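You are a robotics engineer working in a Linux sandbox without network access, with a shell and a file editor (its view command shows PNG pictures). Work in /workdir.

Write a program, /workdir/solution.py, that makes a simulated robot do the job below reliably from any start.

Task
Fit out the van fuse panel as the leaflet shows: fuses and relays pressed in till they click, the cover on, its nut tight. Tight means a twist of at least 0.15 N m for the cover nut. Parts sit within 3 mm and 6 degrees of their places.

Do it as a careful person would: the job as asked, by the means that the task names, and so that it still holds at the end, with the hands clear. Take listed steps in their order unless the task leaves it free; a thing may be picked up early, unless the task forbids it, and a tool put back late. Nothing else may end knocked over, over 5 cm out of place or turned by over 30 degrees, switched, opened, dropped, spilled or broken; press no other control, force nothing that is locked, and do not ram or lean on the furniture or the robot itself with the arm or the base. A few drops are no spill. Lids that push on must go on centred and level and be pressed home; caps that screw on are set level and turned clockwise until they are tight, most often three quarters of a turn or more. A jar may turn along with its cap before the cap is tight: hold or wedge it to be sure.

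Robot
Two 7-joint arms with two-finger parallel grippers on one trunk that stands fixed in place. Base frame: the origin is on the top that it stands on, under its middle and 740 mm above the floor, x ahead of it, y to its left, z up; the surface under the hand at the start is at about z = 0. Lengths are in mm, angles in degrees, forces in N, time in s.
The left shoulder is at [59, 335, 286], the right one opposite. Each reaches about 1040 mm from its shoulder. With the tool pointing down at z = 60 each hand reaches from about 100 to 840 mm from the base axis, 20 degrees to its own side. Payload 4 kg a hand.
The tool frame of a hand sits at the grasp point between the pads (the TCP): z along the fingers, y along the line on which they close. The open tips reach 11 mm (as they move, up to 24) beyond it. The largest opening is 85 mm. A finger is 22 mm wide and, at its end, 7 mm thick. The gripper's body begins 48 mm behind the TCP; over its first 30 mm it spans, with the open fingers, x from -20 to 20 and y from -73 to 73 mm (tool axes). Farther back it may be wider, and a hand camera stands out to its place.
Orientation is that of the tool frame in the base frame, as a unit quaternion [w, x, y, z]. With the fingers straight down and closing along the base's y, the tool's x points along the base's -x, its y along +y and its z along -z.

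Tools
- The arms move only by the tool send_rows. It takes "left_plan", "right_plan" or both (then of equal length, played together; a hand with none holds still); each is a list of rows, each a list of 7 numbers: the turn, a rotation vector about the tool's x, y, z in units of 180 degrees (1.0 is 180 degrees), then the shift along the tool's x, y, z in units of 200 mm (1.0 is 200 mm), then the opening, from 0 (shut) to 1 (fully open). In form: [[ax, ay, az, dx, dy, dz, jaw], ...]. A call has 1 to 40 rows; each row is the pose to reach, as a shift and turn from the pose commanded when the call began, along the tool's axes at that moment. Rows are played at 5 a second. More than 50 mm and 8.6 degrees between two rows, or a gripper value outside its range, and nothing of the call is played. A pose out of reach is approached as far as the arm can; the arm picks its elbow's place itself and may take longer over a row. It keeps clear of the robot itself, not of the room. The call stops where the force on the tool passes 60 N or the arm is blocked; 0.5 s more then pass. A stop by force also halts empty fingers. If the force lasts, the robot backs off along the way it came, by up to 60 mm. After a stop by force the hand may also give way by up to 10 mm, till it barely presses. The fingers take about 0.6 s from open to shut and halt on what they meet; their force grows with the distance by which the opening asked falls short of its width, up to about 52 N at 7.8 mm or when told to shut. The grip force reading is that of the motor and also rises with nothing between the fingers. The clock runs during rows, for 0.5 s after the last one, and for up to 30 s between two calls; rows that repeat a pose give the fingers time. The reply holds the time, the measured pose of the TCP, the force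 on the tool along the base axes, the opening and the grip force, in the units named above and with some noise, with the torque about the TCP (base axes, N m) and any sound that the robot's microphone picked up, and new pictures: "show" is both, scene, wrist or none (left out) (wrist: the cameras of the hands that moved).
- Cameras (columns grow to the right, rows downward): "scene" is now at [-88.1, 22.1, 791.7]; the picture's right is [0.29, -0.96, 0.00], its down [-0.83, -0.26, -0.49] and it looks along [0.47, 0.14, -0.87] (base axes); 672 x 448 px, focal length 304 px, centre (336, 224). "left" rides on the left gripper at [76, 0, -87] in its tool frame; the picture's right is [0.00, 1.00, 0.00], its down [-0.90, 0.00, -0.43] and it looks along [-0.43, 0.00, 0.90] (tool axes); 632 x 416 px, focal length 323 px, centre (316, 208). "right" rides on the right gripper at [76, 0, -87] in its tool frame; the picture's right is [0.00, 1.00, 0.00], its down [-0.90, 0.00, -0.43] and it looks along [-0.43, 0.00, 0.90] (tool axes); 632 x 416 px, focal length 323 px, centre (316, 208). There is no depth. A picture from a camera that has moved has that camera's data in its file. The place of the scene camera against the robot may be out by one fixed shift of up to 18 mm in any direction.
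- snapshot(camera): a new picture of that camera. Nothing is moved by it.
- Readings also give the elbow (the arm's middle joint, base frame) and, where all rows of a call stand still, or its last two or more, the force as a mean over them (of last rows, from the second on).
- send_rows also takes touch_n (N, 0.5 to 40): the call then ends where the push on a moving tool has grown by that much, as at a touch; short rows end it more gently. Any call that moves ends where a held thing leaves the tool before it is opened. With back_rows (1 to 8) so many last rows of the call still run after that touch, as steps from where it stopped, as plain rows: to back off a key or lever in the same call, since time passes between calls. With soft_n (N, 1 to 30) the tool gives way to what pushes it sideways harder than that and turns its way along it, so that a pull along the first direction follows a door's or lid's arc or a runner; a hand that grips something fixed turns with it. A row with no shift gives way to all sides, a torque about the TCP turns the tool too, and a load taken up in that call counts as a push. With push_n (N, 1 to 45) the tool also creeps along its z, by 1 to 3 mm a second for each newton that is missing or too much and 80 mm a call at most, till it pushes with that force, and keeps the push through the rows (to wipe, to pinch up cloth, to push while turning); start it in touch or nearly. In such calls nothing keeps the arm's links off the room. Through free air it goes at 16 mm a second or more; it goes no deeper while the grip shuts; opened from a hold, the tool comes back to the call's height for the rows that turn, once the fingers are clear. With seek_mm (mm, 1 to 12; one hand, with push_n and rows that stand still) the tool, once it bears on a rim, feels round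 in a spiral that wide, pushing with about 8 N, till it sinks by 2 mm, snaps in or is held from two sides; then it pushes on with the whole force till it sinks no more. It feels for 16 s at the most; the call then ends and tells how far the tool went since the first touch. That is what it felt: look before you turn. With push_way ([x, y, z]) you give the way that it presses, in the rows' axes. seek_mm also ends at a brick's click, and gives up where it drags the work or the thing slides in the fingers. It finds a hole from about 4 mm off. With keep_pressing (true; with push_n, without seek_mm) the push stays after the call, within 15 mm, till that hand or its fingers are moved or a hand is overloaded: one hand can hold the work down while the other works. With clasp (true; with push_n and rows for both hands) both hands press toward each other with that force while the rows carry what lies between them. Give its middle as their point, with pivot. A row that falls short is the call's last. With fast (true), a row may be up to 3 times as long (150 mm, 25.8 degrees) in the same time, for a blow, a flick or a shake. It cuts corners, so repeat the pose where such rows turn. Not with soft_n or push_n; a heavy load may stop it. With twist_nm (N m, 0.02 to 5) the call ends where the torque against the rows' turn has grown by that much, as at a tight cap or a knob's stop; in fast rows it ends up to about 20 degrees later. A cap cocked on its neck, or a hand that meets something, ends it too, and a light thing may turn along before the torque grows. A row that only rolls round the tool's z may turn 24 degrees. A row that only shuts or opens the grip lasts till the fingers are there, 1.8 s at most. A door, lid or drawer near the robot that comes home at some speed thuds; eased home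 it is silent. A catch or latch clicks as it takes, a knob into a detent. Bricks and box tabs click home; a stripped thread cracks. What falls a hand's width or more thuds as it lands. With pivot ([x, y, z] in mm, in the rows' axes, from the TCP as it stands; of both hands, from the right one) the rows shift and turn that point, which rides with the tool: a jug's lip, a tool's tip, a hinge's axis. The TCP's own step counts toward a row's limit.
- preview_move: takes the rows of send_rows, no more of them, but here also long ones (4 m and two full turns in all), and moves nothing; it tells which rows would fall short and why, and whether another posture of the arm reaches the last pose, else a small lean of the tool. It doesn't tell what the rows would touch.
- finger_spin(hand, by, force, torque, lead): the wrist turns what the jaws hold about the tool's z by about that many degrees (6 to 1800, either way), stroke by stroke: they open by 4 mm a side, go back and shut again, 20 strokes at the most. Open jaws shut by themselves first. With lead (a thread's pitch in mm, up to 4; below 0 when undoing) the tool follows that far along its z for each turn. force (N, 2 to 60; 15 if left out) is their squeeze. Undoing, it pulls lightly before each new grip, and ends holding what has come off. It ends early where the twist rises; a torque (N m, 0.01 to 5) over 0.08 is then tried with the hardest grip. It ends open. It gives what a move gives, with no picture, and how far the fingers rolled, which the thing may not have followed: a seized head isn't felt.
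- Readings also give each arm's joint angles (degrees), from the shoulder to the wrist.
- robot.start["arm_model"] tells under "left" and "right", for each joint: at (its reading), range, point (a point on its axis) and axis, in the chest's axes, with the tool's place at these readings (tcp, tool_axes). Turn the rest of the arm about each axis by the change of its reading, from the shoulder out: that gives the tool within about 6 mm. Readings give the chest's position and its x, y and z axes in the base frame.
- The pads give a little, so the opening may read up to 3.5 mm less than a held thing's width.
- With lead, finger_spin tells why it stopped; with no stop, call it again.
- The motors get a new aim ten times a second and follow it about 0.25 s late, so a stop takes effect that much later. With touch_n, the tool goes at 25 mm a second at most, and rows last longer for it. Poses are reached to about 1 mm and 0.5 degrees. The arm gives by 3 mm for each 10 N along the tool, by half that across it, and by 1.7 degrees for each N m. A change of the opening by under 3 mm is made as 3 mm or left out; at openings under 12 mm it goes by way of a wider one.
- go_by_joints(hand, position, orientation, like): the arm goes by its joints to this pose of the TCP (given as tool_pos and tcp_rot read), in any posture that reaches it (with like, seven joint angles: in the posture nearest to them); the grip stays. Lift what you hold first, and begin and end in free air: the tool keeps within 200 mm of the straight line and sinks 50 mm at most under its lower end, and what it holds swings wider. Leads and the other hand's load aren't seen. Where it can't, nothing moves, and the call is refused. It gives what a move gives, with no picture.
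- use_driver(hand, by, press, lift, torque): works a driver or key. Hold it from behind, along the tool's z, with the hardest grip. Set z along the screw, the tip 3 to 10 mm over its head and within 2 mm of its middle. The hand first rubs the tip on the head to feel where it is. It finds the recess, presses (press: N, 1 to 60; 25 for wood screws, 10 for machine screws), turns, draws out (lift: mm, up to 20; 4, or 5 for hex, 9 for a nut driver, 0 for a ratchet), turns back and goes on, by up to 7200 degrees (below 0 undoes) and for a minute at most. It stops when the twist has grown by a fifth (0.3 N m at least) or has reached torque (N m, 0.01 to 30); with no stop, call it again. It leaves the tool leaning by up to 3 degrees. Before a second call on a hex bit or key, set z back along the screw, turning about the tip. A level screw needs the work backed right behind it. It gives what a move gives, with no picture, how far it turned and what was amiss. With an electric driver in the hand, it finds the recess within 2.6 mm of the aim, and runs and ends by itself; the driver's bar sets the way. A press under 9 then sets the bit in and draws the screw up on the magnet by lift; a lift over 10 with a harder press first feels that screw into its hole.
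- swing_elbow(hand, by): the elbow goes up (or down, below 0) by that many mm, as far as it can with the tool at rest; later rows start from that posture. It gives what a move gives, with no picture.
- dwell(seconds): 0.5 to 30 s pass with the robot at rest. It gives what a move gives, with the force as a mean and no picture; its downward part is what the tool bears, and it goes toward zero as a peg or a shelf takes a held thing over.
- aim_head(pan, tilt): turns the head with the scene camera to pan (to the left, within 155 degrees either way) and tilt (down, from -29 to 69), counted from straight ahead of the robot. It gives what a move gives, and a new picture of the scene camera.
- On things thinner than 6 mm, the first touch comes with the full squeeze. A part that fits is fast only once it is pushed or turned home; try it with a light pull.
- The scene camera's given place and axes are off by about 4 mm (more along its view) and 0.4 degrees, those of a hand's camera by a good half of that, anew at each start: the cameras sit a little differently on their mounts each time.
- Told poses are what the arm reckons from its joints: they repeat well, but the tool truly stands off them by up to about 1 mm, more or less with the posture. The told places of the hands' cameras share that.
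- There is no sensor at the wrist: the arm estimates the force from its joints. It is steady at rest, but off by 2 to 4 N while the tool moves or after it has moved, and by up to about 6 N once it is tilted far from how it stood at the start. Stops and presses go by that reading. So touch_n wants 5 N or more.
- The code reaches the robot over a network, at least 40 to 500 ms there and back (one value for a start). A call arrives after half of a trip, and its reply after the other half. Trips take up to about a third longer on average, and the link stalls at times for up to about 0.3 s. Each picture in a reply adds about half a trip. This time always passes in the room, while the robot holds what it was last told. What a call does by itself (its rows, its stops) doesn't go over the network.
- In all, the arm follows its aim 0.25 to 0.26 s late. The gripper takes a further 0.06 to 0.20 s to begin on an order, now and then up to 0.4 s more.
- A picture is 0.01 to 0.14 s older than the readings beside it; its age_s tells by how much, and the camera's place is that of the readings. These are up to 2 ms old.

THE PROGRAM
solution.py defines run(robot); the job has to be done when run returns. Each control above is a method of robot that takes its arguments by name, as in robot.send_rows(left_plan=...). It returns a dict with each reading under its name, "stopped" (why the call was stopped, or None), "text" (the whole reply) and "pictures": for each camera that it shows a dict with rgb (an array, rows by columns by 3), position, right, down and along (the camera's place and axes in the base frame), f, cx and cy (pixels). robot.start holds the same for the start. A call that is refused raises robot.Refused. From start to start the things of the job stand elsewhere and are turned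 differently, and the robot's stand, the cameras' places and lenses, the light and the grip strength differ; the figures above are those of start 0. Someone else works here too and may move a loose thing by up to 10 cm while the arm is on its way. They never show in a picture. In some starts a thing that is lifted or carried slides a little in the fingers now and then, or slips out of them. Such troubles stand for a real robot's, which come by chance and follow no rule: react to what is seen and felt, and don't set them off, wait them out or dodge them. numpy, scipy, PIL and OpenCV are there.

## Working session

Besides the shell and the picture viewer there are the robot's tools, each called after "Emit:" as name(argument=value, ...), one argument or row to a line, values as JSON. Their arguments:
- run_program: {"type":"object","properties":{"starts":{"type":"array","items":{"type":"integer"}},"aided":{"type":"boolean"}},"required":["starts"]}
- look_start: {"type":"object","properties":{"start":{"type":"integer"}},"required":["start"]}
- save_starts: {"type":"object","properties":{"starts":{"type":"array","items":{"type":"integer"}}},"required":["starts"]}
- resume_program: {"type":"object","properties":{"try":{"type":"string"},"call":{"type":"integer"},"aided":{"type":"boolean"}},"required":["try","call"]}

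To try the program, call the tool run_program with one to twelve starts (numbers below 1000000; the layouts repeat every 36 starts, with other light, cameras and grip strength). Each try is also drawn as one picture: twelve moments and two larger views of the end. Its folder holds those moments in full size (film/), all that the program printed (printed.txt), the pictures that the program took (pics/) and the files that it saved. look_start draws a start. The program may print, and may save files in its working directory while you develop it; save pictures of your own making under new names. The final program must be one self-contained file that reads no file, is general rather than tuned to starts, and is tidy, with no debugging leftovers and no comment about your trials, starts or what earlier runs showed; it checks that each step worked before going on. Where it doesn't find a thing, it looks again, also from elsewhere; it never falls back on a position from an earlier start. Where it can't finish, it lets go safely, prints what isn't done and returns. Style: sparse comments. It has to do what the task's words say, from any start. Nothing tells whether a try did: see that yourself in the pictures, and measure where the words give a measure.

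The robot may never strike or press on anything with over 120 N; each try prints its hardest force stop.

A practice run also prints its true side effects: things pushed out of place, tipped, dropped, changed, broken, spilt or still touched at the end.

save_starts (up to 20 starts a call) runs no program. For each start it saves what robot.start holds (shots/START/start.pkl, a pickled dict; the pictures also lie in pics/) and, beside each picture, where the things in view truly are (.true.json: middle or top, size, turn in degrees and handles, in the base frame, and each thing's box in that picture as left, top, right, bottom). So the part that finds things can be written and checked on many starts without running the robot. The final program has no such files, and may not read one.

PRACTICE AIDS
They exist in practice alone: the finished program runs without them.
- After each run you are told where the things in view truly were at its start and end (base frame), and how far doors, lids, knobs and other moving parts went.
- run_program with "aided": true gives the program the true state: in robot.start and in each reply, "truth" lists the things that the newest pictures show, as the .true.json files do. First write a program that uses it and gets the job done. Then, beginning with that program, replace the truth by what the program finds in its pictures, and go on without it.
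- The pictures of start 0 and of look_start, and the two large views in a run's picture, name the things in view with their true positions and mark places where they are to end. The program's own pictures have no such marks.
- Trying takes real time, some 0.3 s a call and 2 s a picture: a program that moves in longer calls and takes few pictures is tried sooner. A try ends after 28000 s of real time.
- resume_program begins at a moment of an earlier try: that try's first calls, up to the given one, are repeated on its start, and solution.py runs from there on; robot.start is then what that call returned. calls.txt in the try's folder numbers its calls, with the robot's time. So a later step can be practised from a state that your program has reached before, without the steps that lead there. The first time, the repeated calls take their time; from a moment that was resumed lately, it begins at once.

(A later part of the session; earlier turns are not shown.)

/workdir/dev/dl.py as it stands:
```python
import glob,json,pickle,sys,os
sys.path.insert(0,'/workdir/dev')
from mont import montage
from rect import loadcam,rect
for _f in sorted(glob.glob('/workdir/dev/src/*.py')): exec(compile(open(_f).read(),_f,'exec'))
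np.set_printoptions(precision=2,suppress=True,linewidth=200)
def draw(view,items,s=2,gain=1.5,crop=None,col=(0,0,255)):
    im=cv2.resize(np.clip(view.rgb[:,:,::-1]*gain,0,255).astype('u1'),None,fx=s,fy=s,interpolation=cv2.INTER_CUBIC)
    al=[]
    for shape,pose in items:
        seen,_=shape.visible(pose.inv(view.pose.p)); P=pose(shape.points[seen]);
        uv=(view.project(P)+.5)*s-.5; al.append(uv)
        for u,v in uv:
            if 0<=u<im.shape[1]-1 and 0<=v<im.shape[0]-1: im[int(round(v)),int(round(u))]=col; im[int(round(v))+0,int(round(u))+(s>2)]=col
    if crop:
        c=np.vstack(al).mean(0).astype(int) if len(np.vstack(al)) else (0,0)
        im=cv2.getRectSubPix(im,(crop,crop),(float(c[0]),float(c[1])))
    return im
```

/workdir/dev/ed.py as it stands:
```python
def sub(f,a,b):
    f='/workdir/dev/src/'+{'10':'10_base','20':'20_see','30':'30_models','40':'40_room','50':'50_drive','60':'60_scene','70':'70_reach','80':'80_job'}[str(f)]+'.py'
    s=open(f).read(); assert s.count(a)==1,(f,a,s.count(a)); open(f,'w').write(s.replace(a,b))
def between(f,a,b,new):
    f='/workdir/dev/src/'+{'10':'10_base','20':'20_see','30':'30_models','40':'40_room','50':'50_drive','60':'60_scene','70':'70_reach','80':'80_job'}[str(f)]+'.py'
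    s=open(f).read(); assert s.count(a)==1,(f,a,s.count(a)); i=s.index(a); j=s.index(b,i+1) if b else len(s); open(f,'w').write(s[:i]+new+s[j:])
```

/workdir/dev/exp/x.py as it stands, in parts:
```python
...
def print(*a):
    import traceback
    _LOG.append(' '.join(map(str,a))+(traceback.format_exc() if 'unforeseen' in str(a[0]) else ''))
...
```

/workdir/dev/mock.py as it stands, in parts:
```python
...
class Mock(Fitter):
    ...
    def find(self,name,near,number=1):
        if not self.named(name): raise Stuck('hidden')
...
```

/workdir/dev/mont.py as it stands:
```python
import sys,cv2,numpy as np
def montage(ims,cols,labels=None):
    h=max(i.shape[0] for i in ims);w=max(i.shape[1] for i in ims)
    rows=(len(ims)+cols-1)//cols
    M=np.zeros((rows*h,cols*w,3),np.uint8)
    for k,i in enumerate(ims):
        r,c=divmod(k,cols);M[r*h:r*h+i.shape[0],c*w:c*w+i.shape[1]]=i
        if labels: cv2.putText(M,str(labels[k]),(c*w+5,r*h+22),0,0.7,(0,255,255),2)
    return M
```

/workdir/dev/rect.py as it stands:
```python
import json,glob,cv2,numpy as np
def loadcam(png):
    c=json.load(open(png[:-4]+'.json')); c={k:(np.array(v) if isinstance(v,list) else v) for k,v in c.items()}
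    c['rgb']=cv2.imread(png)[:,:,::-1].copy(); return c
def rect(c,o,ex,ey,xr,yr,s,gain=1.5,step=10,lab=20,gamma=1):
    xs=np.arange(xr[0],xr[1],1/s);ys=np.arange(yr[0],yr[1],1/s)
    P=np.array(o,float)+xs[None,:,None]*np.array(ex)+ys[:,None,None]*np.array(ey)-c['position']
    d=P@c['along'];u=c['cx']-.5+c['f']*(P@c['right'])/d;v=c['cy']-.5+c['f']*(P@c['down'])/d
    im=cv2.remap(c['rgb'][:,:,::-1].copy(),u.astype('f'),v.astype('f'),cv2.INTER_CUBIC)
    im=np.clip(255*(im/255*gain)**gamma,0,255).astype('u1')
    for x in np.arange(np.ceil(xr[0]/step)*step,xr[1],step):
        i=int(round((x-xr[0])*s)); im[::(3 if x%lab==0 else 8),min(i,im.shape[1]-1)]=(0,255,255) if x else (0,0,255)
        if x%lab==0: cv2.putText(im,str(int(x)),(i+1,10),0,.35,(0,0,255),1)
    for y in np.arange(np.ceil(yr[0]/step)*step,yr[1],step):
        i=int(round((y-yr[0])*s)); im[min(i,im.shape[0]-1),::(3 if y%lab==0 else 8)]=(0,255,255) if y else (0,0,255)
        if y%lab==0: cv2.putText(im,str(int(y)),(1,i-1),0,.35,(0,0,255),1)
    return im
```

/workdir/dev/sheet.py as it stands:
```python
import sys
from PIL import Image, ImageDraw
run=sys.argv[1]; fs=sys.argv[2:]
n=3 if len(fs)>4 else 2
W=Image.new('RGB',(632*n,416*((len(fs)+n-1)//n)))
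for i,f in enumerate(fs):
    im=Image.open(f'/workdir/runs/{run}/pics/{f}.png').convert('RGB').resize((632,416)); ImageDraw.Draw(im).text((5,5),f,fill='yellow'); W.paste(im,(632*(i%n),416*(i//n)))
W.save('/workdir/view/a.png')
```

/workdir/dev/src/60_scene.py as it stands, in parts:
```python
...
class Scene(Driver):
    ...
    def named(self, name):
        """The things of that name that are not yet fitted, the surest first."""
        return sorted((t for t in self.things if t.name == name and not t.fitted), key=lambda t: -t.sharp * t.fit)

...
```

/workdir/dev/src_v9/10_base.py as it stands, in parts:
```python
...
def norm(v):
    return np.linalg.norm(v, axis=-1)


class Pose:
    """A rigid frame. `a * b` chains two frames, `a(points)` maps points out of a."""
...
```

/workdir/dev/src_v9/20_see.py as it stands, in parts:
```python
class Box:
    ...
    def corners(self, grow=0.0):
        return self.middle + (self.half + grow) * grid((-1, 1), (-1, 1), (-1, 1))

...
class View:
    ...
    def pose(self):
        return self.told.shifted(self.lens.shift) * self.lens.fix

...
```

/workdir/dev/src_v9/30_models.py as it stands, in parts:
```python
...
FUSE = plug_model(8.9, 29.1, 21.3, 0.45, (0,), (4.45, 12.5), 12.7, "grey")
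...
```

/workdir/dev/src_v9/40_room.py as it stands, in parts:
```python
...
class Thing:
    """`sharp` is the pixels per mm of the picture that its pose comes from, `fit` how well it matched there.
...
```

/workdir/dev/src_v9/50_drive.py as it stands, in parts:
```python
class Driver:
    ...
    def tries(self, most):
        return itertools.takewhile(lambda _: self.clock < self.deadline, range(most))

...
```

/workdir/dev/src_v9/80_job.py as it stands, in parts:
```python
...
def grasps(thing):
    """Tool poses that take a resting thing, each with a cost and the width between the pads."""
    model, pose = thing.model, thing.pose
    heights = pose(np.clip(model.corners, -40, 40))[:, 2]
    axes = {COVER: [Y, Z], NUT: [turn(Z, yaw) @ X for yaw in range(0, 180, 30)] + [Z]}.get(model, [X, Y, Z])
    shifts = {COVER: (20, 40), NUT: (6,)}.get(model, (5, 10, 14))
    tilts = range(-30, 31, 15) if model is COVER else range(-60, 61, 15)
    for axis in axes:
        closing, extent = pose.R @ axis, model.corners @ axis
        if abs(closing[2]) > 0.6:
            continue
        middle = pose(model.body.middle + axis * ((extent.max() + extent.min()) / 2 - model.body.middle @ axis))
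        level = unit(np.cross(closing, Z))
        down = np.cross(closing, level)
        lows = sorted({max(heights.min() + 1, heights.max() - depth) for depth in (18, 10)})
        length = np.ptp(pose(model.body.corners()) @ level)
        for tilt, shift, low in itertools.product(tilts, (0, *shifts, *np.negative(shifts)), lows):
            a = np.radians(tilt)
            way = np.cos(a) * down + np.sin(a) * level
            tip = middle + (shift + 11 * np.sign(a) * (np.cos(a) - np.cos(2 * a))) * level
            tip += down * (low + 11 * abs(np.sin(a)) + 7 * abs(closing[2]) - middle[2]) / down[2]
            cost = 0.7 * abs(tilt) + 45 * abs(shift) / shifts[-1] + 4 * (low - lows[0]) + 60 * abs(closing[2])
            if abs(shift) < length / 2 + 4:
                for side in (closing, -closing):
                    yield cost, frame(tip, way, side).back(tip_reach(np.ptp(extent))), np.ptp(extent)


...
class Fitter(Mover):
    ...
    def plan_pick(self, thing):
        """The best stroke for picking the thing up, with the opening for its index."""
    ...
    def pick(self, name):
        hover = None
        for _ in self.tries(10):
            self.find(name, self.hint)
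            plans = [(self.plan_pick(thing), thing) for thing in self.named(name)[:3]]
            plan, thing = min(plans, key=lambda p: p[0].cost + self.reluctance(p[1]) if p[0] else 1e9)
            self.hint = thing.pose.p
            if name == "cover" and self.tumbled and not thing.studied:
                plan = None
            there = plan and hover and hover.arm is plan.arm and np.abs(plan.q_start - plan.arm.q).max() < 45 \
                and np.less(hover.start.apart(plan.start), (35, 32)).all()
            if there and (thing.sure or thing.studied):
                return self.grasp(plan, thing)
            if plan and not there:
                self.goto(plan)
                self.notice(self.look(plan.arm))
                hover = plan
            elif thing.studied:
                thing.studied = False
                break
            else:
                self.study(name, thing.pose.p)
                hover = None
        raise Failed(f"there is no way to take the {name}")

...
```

View /workdir/view/a.png

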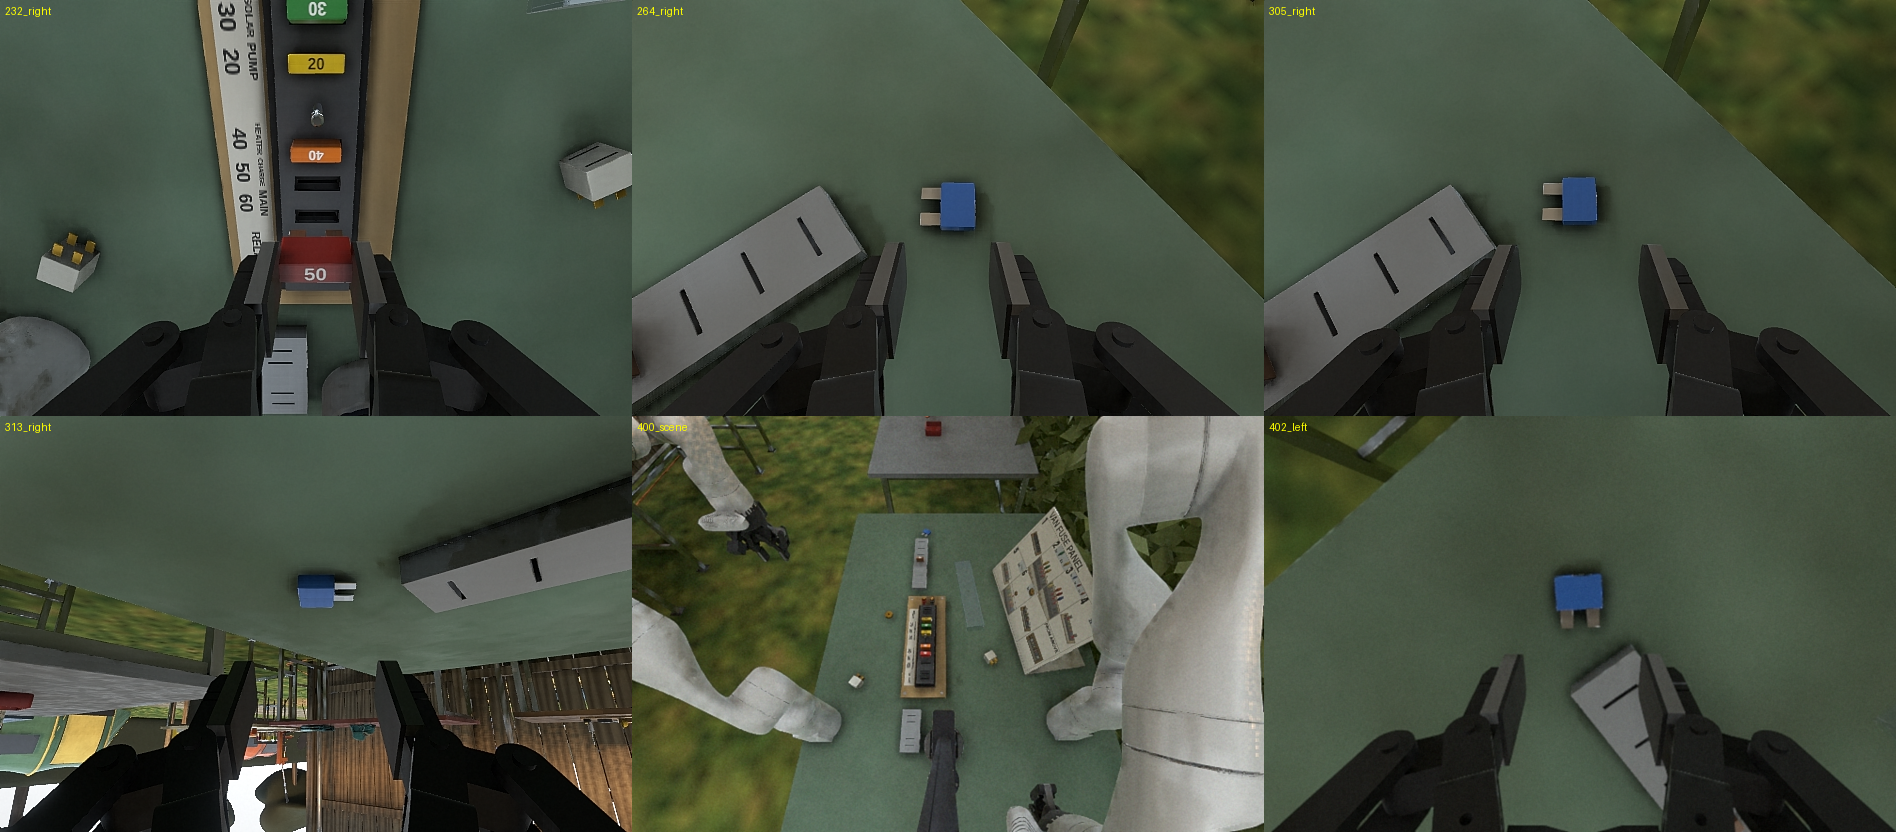

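View /workdir/runs/051_start176/film.png

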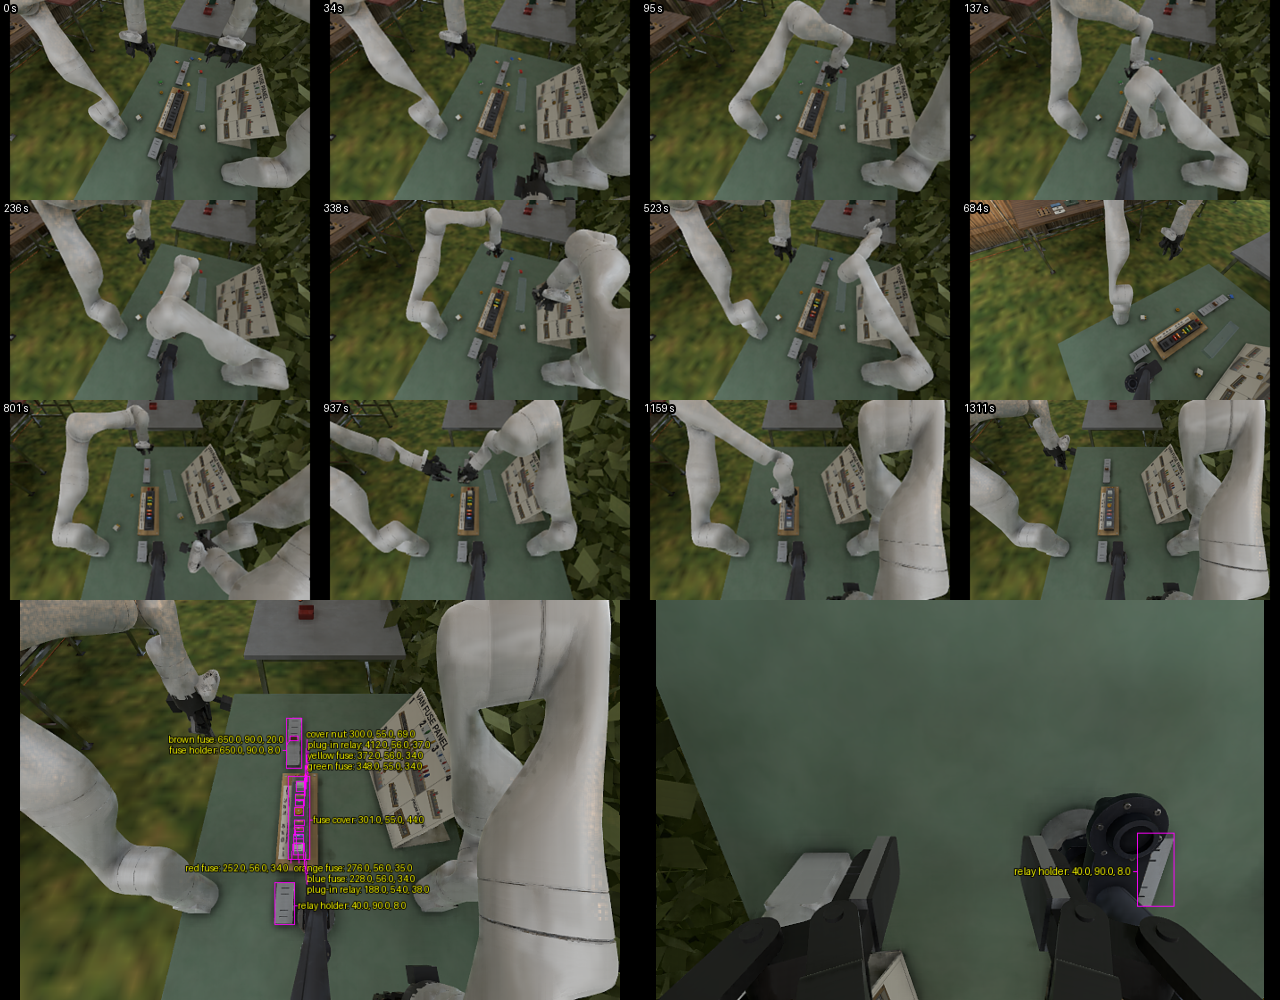

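```bash
cd /workdir; cat > solution.py <<'E'
def run(robot):
    s = robot.start
    print({k: v for k, v in s.items() if k.startswith(("right_", "left_"))}, s["text"][:600])
E
grep -n "" runs/051_start160/calls.txt | tail -60 | awk '{printf "%s:%s:%s ", $1,$2,substr($4,1,4)}'; ls runs/051_start160/pics | grep png | tail -8
```

```text
313:313:745.3:snap 314:314:749.7:go_b 315:315:749.9:snap 316:316:752.7:send 317:317:755.4:send 318:318:757.3:send 319:319:759.9:send 320:320:762.2:go_b 321:321:762.5:snap 322:322:763.7:send 323:323:767.2:send 324:324:770.2:send 325:325:771.8:send 326:326:773.5:send 327:327:775.0:send 328:328:776.9:send 329:329:780.3:go_b 330:330:780.5:snap 331:331:782.6:send 332:332:784.9:send 333:333:786.0:send 334:334:794.8:fing 335:335:800.8:send 336:336:809.8:fing 337:337:815.9:send 338:338:824.8:fing 339:339:830.7:send 340:340:839.2:fing 341:341:845.3:send 342:342:854.2:fing 343:343:860.3:send 344:344:869.2:fing 345:345:875.2:send 346:346:884.0:fing 347:347:890.1:send 348:348:899.0:fing 349:349:905.0:send 350:350:913.9:fing 351:351:919.8:send 352:352:928.4:fing 353:353:934.5:send 354:354:943.4:fing 355:355:949.3:send 356:356:958.2:fing 357:357:964.0:send 358:358:972.6:fing 359:359:978.7:send 360:360:987.5:fing 361:361:993.7:send 362:362:1008.2:fing 363:363:1009.8:send 364:364:1011.3:send 365:365:1013.0:send 366:366:1016.1:send 367:367:1018.0:send 368:368:1020.2:go_b 369:369:1021.6:go_b 370:370:1023.5:go_b 371:371:1026.4:go_b 372:372:1027.5:go_b 320_left.png
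333_left.png
339_left.png
348_left.png
359_left.png
361_left.png
368_left.png
377_left.png
```

Emit:
resume_program(
  try="051_start176",
  call=266,
)

```text
start 176: the program ran to its end; ended at 561 s after 0 calls; force stops 0; side effects: fp fuse5 is still touched; picture: runs/052_start176/film.png
truly, at the start (base frame, mm): fuse cover middle [493.0, -84.0, 18.0], turned 7.0 degrees; yellow fuse middle [848.0, -4.0, 5.0], turned 152.0 degrees; green fuse middle [499.0, 222.0, 5.0], turned -135.0 degrees; yellow fuse middle [552.0, 25.0, 5.0], turned 122.0 degrees; orange fuse middle [756.0, 166.0, 5.0], turned -21.0 degrees; red fuse middle [715.0, -38.0, 5.0], turned 110.0 degrees; blue fuse middle [832.0, 62.0, 5.0], turned 143.0 degrees; plug-in relay middle [249.0, -144.0, 14.0], turned -150.0 degrees; plug-in relay middle [179.0, 254.0, 14.0], turned -30.0 degrees; cover nut middle [413.0, 187.0, 7.0], turned -80.0 degrees; leaflet middle [421.0, -308.0, 133.0], turned -171.0 degrees; brown fuse middle [650.0, 90.0, 20.0], turned -180.0 degrees; fuse holder middle [650.0, 90.0, 8.0], turned -180.0 degrees
truly, at the end (base frame, mm): fuse cover middle [493.0, -84.0, 18.0], turned 7.0 degrees; yellow fuse middle [324.0, 56.0, 34.0], turned -180.0 degrees; green fuse middle [348.0, 55.0, 34.0], turned 0.0 degrees; yellow fuse middle [372.0, 56.0, 34.0], turned 0.0 degrees; orange fuse middle [276.0, 56.0, 35.0], turned 0.0 degrees; red fuse middle [252.0, 56.0, 34.0], turned -180.0 degrees; blue fuse middle [824.0, 69.0, 5.0], turned 146.0 degrees; plug-in relay middle [249.0, -144.0, 14.0], turned -150.0 degrees; plug-in relay middle [179.0, 254.0, 14.0], turned -30.0 degrees; cover nut middle [413.0, 187.0, 7.0], turned -80.0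 degrees; brown fuse middle [650.0, 90.0, 20.0], turned -180.0 degrees; fuse holder middle [650.0, 90.0, 8.0], turned -180.0 degrees
{'left_tool_pos': [450.1, 299.9, 259.8], 'left_tcp_rot': [0.0, -0.001, 1.0, -0.002], 'left_wrist_force': [-0.2, -1.9, -1.1], 'left_mean force': [-0.14, -1.87, -1.23], 'left_torque': [0.22, -0.13, 0.16], 'left_width': 47.1, 'left_finger_force': 0.1, 'left_joint angles': [-44.6, 33.7, -77.1, 97.6, 33.6, 76.4, 141.1], 'left_elbow': [214.8, 497.9, 639.0], 'right_tool_pos': [823.1, 57.8, 25.5], 'right_tcp_rot': [-0.17, 0.828, 0.409, 0.343], 'right_wrist_force': [-1.5, 0.2, -0.3], 'right_mean force': [-1.34, 0.39, -0.46], 'right_torque': [-0.09, -0.26, -0.08], 'right_width': 21.3, 'right_finger_force': 53.9, 'right_joint angles': [38.8, 82.7, 63.6, 51.9, -113.6, 58.6, 80.4], 'right_elbow': [392.0, -75.0, 333.9]} clock: 560.7
left_tool_pos: [450.1, 299.9, 259.8]
left_tcp_rot: [0.0, -0.001, 1.0, -0.002]
left_wrist_force: [-0.2, -1.9, -1.1]
left_mean force: [-0.14, -1.87, -1.23]
left_torque: [0.22, -0.13, 0.16]
left_width: 47.1
left_finger_force: 0.1
left_joint angles: [-44.6, 33.7, -77.1, 97.6, 33.6, 76.4, 141.1]
left_elbow: [214.8, 497.9, 639.0]
right_tool_pos: [823.1, 57.8, 25.5]
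right_tcp_rot: [-0.17, 0.828, 0.409, 0.343]
right_wrist_force: [-1.5, 0.2, -0.3]
right_mean force: [-1.34, 0.39, -0.46]
right_torque: [-0.09, -0.26, -0.08]
right_width: 21.3
right_finger_force: 53.9
right_joint angles: [38.8,
```

```bash
cd /workdir; sed -n '295,322p' runs/051_start160/calls.txt | awk '{printf "%s:%s:%s ", $1,$2,substr($4,1,4)}'; ls runs/051_start160/pics | grep png | tail -14; python3 dev/sheet.py 051_start160 $(ls runs/051_start160/pics | grep png | tail -7 | head -6 | sed 's/.png//')
```

```text
295:704.1:snap 296:705.1:send 297:709.0:send 298:712.7:send 299:714.6:send 300:716.2:send 301:718.5:send 302:723.4:go_b 303:723.6:snap 304:727.2:send 305:730.1:send 306:732.0:send 307:733.9:send 308:736.2:send 309:739.0:go_b 310:740.7:go_b 311:744.0:go_b 312:745.1:go_b 313:745.3:snap 314:749.7:go_b 315:749.9:snap 316:752.7:send 317:755.4:send 318:757.3:send 319:759.9:send 320:762.2:go_b 321:762.5:snap 322:763.7:send 275_left.png
288_right.png
300_right.png
302_right.png
304_right.png
311_right.png
320_left.png
333_left.png
339_left.png
348_left.png
359_left.png
361_left.png
368_left.png
377_left.png
```

View /workdir/view/a.png

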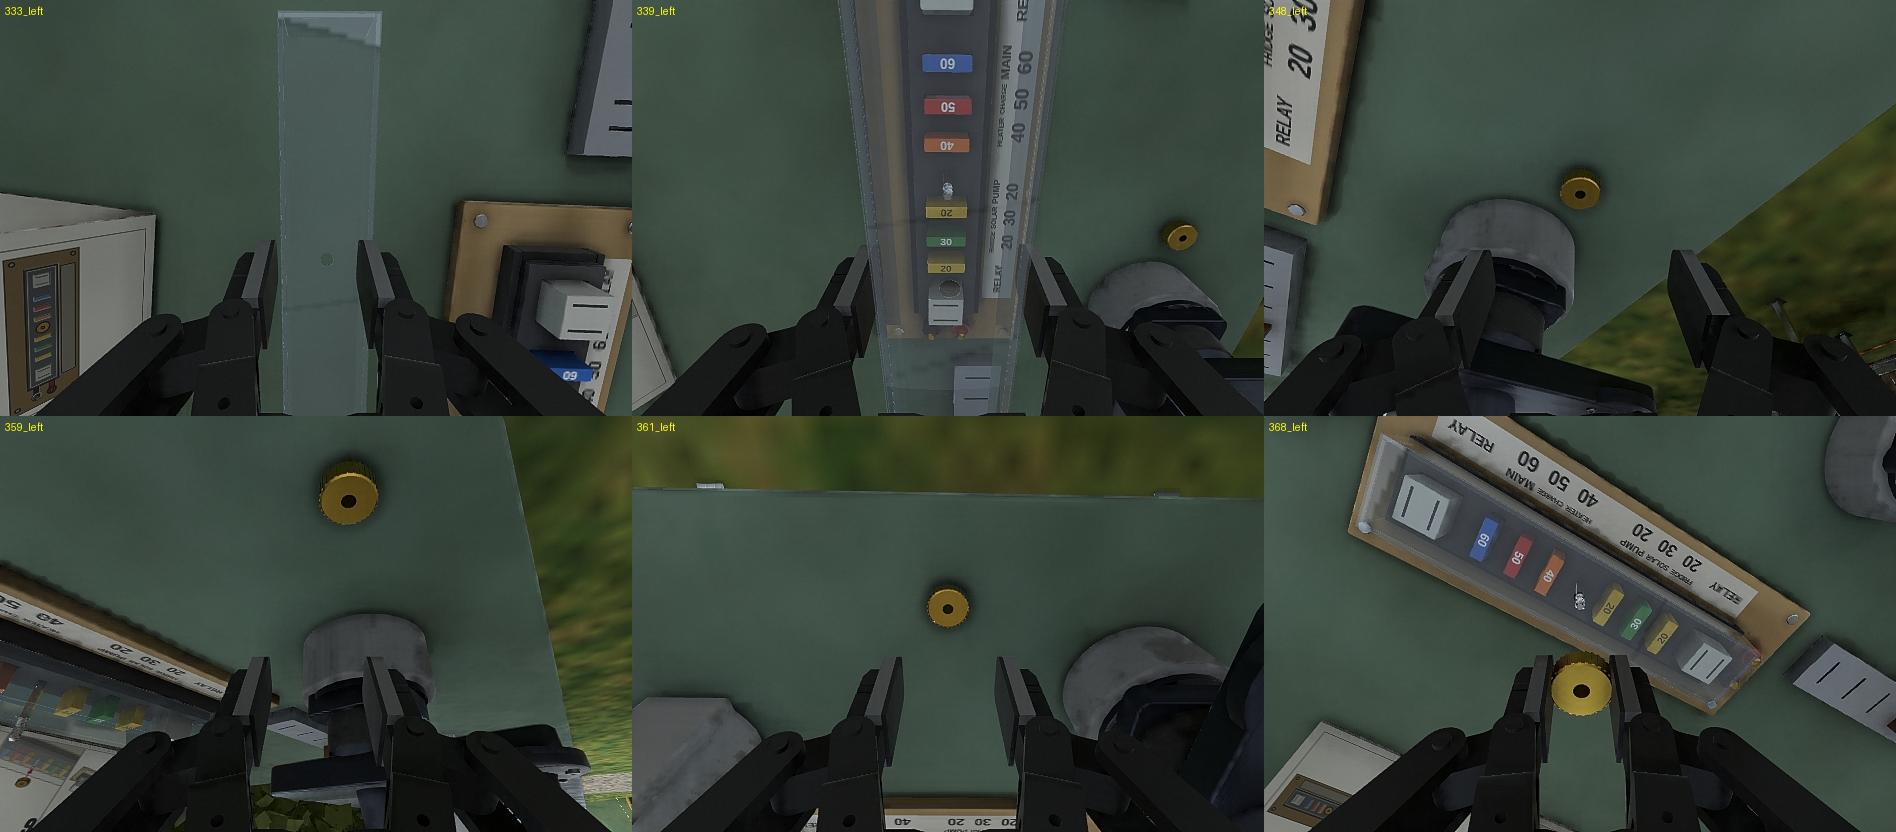

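```bash
cd /workdir/dev; export OMP_NUM_THREADS=1 OPENBLAS_NUM_THREADS=1; cat > e.py <<'E'
from ed import *
sub(80,'''        for _ in self.tries(10):
            self.find(name, self.hint)
            plans = [(self.plan_pick(thing), thing) for thing in self.named(name)[:3]]
''','''        for count in self.tries(10):
            self.find(name, self.hint)
            chosen = [thing for thing in self.named(name) if count and norm(thing.pose.p - self.hint) < 30]
            plans = [(self.plan_pick(thing), thing) for thing in chosen or self.named(name)[:3]]
''')
sub(80,'''        length = np.ptp(pose(model.body.corners()) @ level)
''','''        length = np.ptp(pose(model.body.corners()) @ level)
        slant = 4 if model is FUSE and axis is Z else 0.7  # a slanted finger slips past the blades
''')
sub(80,'cost = 0.7 * abs(tilt) +','cost = slant * abs(tilt) +')
E
python3 e.py; cat src/[1-8]*.py > /workdir/solution.py; python3 -m py_compile /workdir/solution.py; grep -nE '^.{121,}$' /workdir/solution.py; python3 - <<'E'
from dl import *
t=Thing('blue fuse',FUSE,Pose((300,0,4.45),FUSE.rests[1][0] if abs(FUSE.rests[0][0][2,2])>.9 else FUSE.rests[0][0]))
import collections
print(sorted(collections.Counter((round(w),round(c)//25*25) for c,e,w in grasps(t)).items()))
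E
cat mock.py | head -70
```

```text
[((29, 0), 14), ((29, 25), 48), ((29, 50), 48), ((29, 75), 16), ((34, 0), 6), ((34, 25), 8), ((34, 50), 4), ((34, 75), 16), ((34, 100), 12), ((34, 125), 8), ((34, 150), 16), ((34, 175), 12), ((34, 200), 8), ((34, 225), 12), ((34, 250), 16), ((34, 275), 8)]
from data import *
import time,traceback
class MockRobot:
    class Refused(Exception): pass
    def __init__(self,s):
        self.start,_,A=load(s); self.truth=[true_thing(t) for t in A if t['name']!='brown fuse']
        self.ch={h:Chain(self.start,h) for h in HANDS}
        self.q={h:np.array(self.start[h+'_joint angles'],float) for h in HANDS}
        self.pose={h:self.ch[h].tool(self.q[h]) for h in HANDS}
        self.w={h:85.2 for h in HANDS}; self.t=0; self.n=0; self.pics=0; self.F=None; self.log=[]; self.worst=99; self.spins=0; self.exposed=0; self.deep=(0,)
    def reply(self,text='',stopped=None):
        r={'text':text,'stopped':stopped,'clock':self.t}; self.n+=1
        for h in HANDS:
            x,y,z,w=Rotation.from_matrix(self.pose[h].R).as_quat()
            r.update({h+'_tool_pos':self.pose[h].p,h+'_tcp_rot':[w,x,y,z],h+'_joint angles':self.q[h].copy(),h+'_width':self.w[h],h+'_wrist_force':[0,0,0]})
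        return r
    def send_rows(self,left_plan=None,right_plan=None,**o):
        h='left' if left_plan else 'right'; rows=left_plan or right_plan; P=self.pose[h]
        assert len(rows)<=40,len(rows)
        if o.get('touch_n')==6:
            self.flips=getattr(self,'flips',0)+1
            if self.flips>int(os.environ.get('FLIP',0)): return self.reply()
        for r in rows:
            T=P*Pose(np.array(r[3:6])*200,Rotation.from_rotvec(np.array(r[:3])*np.pi).as_matrix())
            Q,ok=self.ch[h].settle([self.q[h]],T.p,T.R)
            if not ok[0]:
                if self.ch[h].slack(Q)[0]<-3 or self.ch[h].tool(Q[0]).apart(T)[0]>2: self.log.append(f'SHORT {h} slack {self.ch[h].slack(Q)[0]:.0f}'); break
            self.q[h]=Q[0]; self.pose[h]=T
        self.t+=len(rows)*0.2+0.5
        jaw=rows[-1][6]*85.2; arm=self.F.arms[HANDS.index(h)]
        near=[t for t in self.F.things if t.model in FITS and norm(t.pose(t.model.body.middle)-self.pose[h]((0,0,20)))<(90 if t.model is COVER else 24) and not (t.fitted and t.model is not NUT)]
        self.w[h]=jaw
        if arm.held: self.w[h]=max(jaw,span(arm.held.model,arm.grip))
        elif near: 
            t=min(near,key=lambda t:norm(t.pose.p-self.pose[h]((0,0,20)))); self.w[h]=max(jaw,span(t.model,self.pose[h].inv*t.pose))
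        return self.reply('heard: snap' if 'push_n' in o else '')
    def go_by_joints(self,hand,position,orientation,like):
        w,*v=orientation; T=Pose(position,Rotation.from_quat([*v,w]).as_matrix())
        self.t+=1+np.abs(like-self.q[hand]).max()/50
        arm=self.F.arms[HANDS.index(hand)]; b=arm.balls(like)[0]; lee=self.F.room().leeway(b)
        if lee.min()<0:
            self.exposed+=1
            if lee.min()<self.deep[0]: self.deep=(round(lee.min()),hand[0],int(lee.argmin()),self.F.panel.pose.inv(b[lee.argmin(),:3]).round(),self.n)
            if VERB: builtins.print(hand,round(lee.min()),lee.argmin(),self.F.panel.pose.inv(b[lee.argmin(),:3]).round(),self.F.panel.pose.inv(b[[8,14,18],:3]).round().tolist())
        self.q[hand]=np.array(like); self.pose[hand]=T
        return self.reply()
    def finger_spin(self,hand,**k):
        self.spins+=1; self.w[hand]=36; return self.reply(stopped='twist' if self.spins>2 else None)
class Mock(Fitter):
    def look(self,arm=None):
        self.robot.pics+=1
        class V: pass
        v=V(); v.arm=arm; return v
    def notice(self,view):
        for t in self.things: t.sure=True
    def gauge(self,arm): self.keep(arm); return self.look(arm)
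    def panel_in(self,view): return self.panel.pose
    def survey(self):
        V=[self.view(self.robot.start['pictures'][c],a) for c,a in zip(('scene','left','right'),[None]+self.arms)]
        self.lay_out(V); self.chart(V,LARGE); self.seen[:]=1
        T=self.robot.truth; names={t.name for t in T}
        P=self.panel; yaw=round(yaw_of(P.pose.R[:,0])/45)*45; P.pose=flat(*P.pose.p[:2],yaw)
        for t in T:
            if t.name in('fuse holder','relay holder'): P.pose=t.pose*Pose(R=np.eye(3)) ; P.pose=flat(*t.pose.p[:2],yaw)*Pose((350 if 'fuse' in t.name else -260,35,0))
        self.things=[P]+T
        if 'leaflet' not in names: self.chart(V,['leaflet'])
        for n,x in (('fuse holder',-350),('relay holder',260)):
            if n not in names: self.things.append(Thing(n,LARGE[n][0],P.pose*Pose((x,-35,0)),9,1))
        self.fence()
        for arm in self.free: self.look_at(self.panel.pose((0, 0, BLOCK_TOP)), 270, self.panel.pose(PANEL.corners), (), [arm])
```

```bash
cp /workdir/solution.py /workdir/dev/final_v3.py
```

```text
(no output)
```

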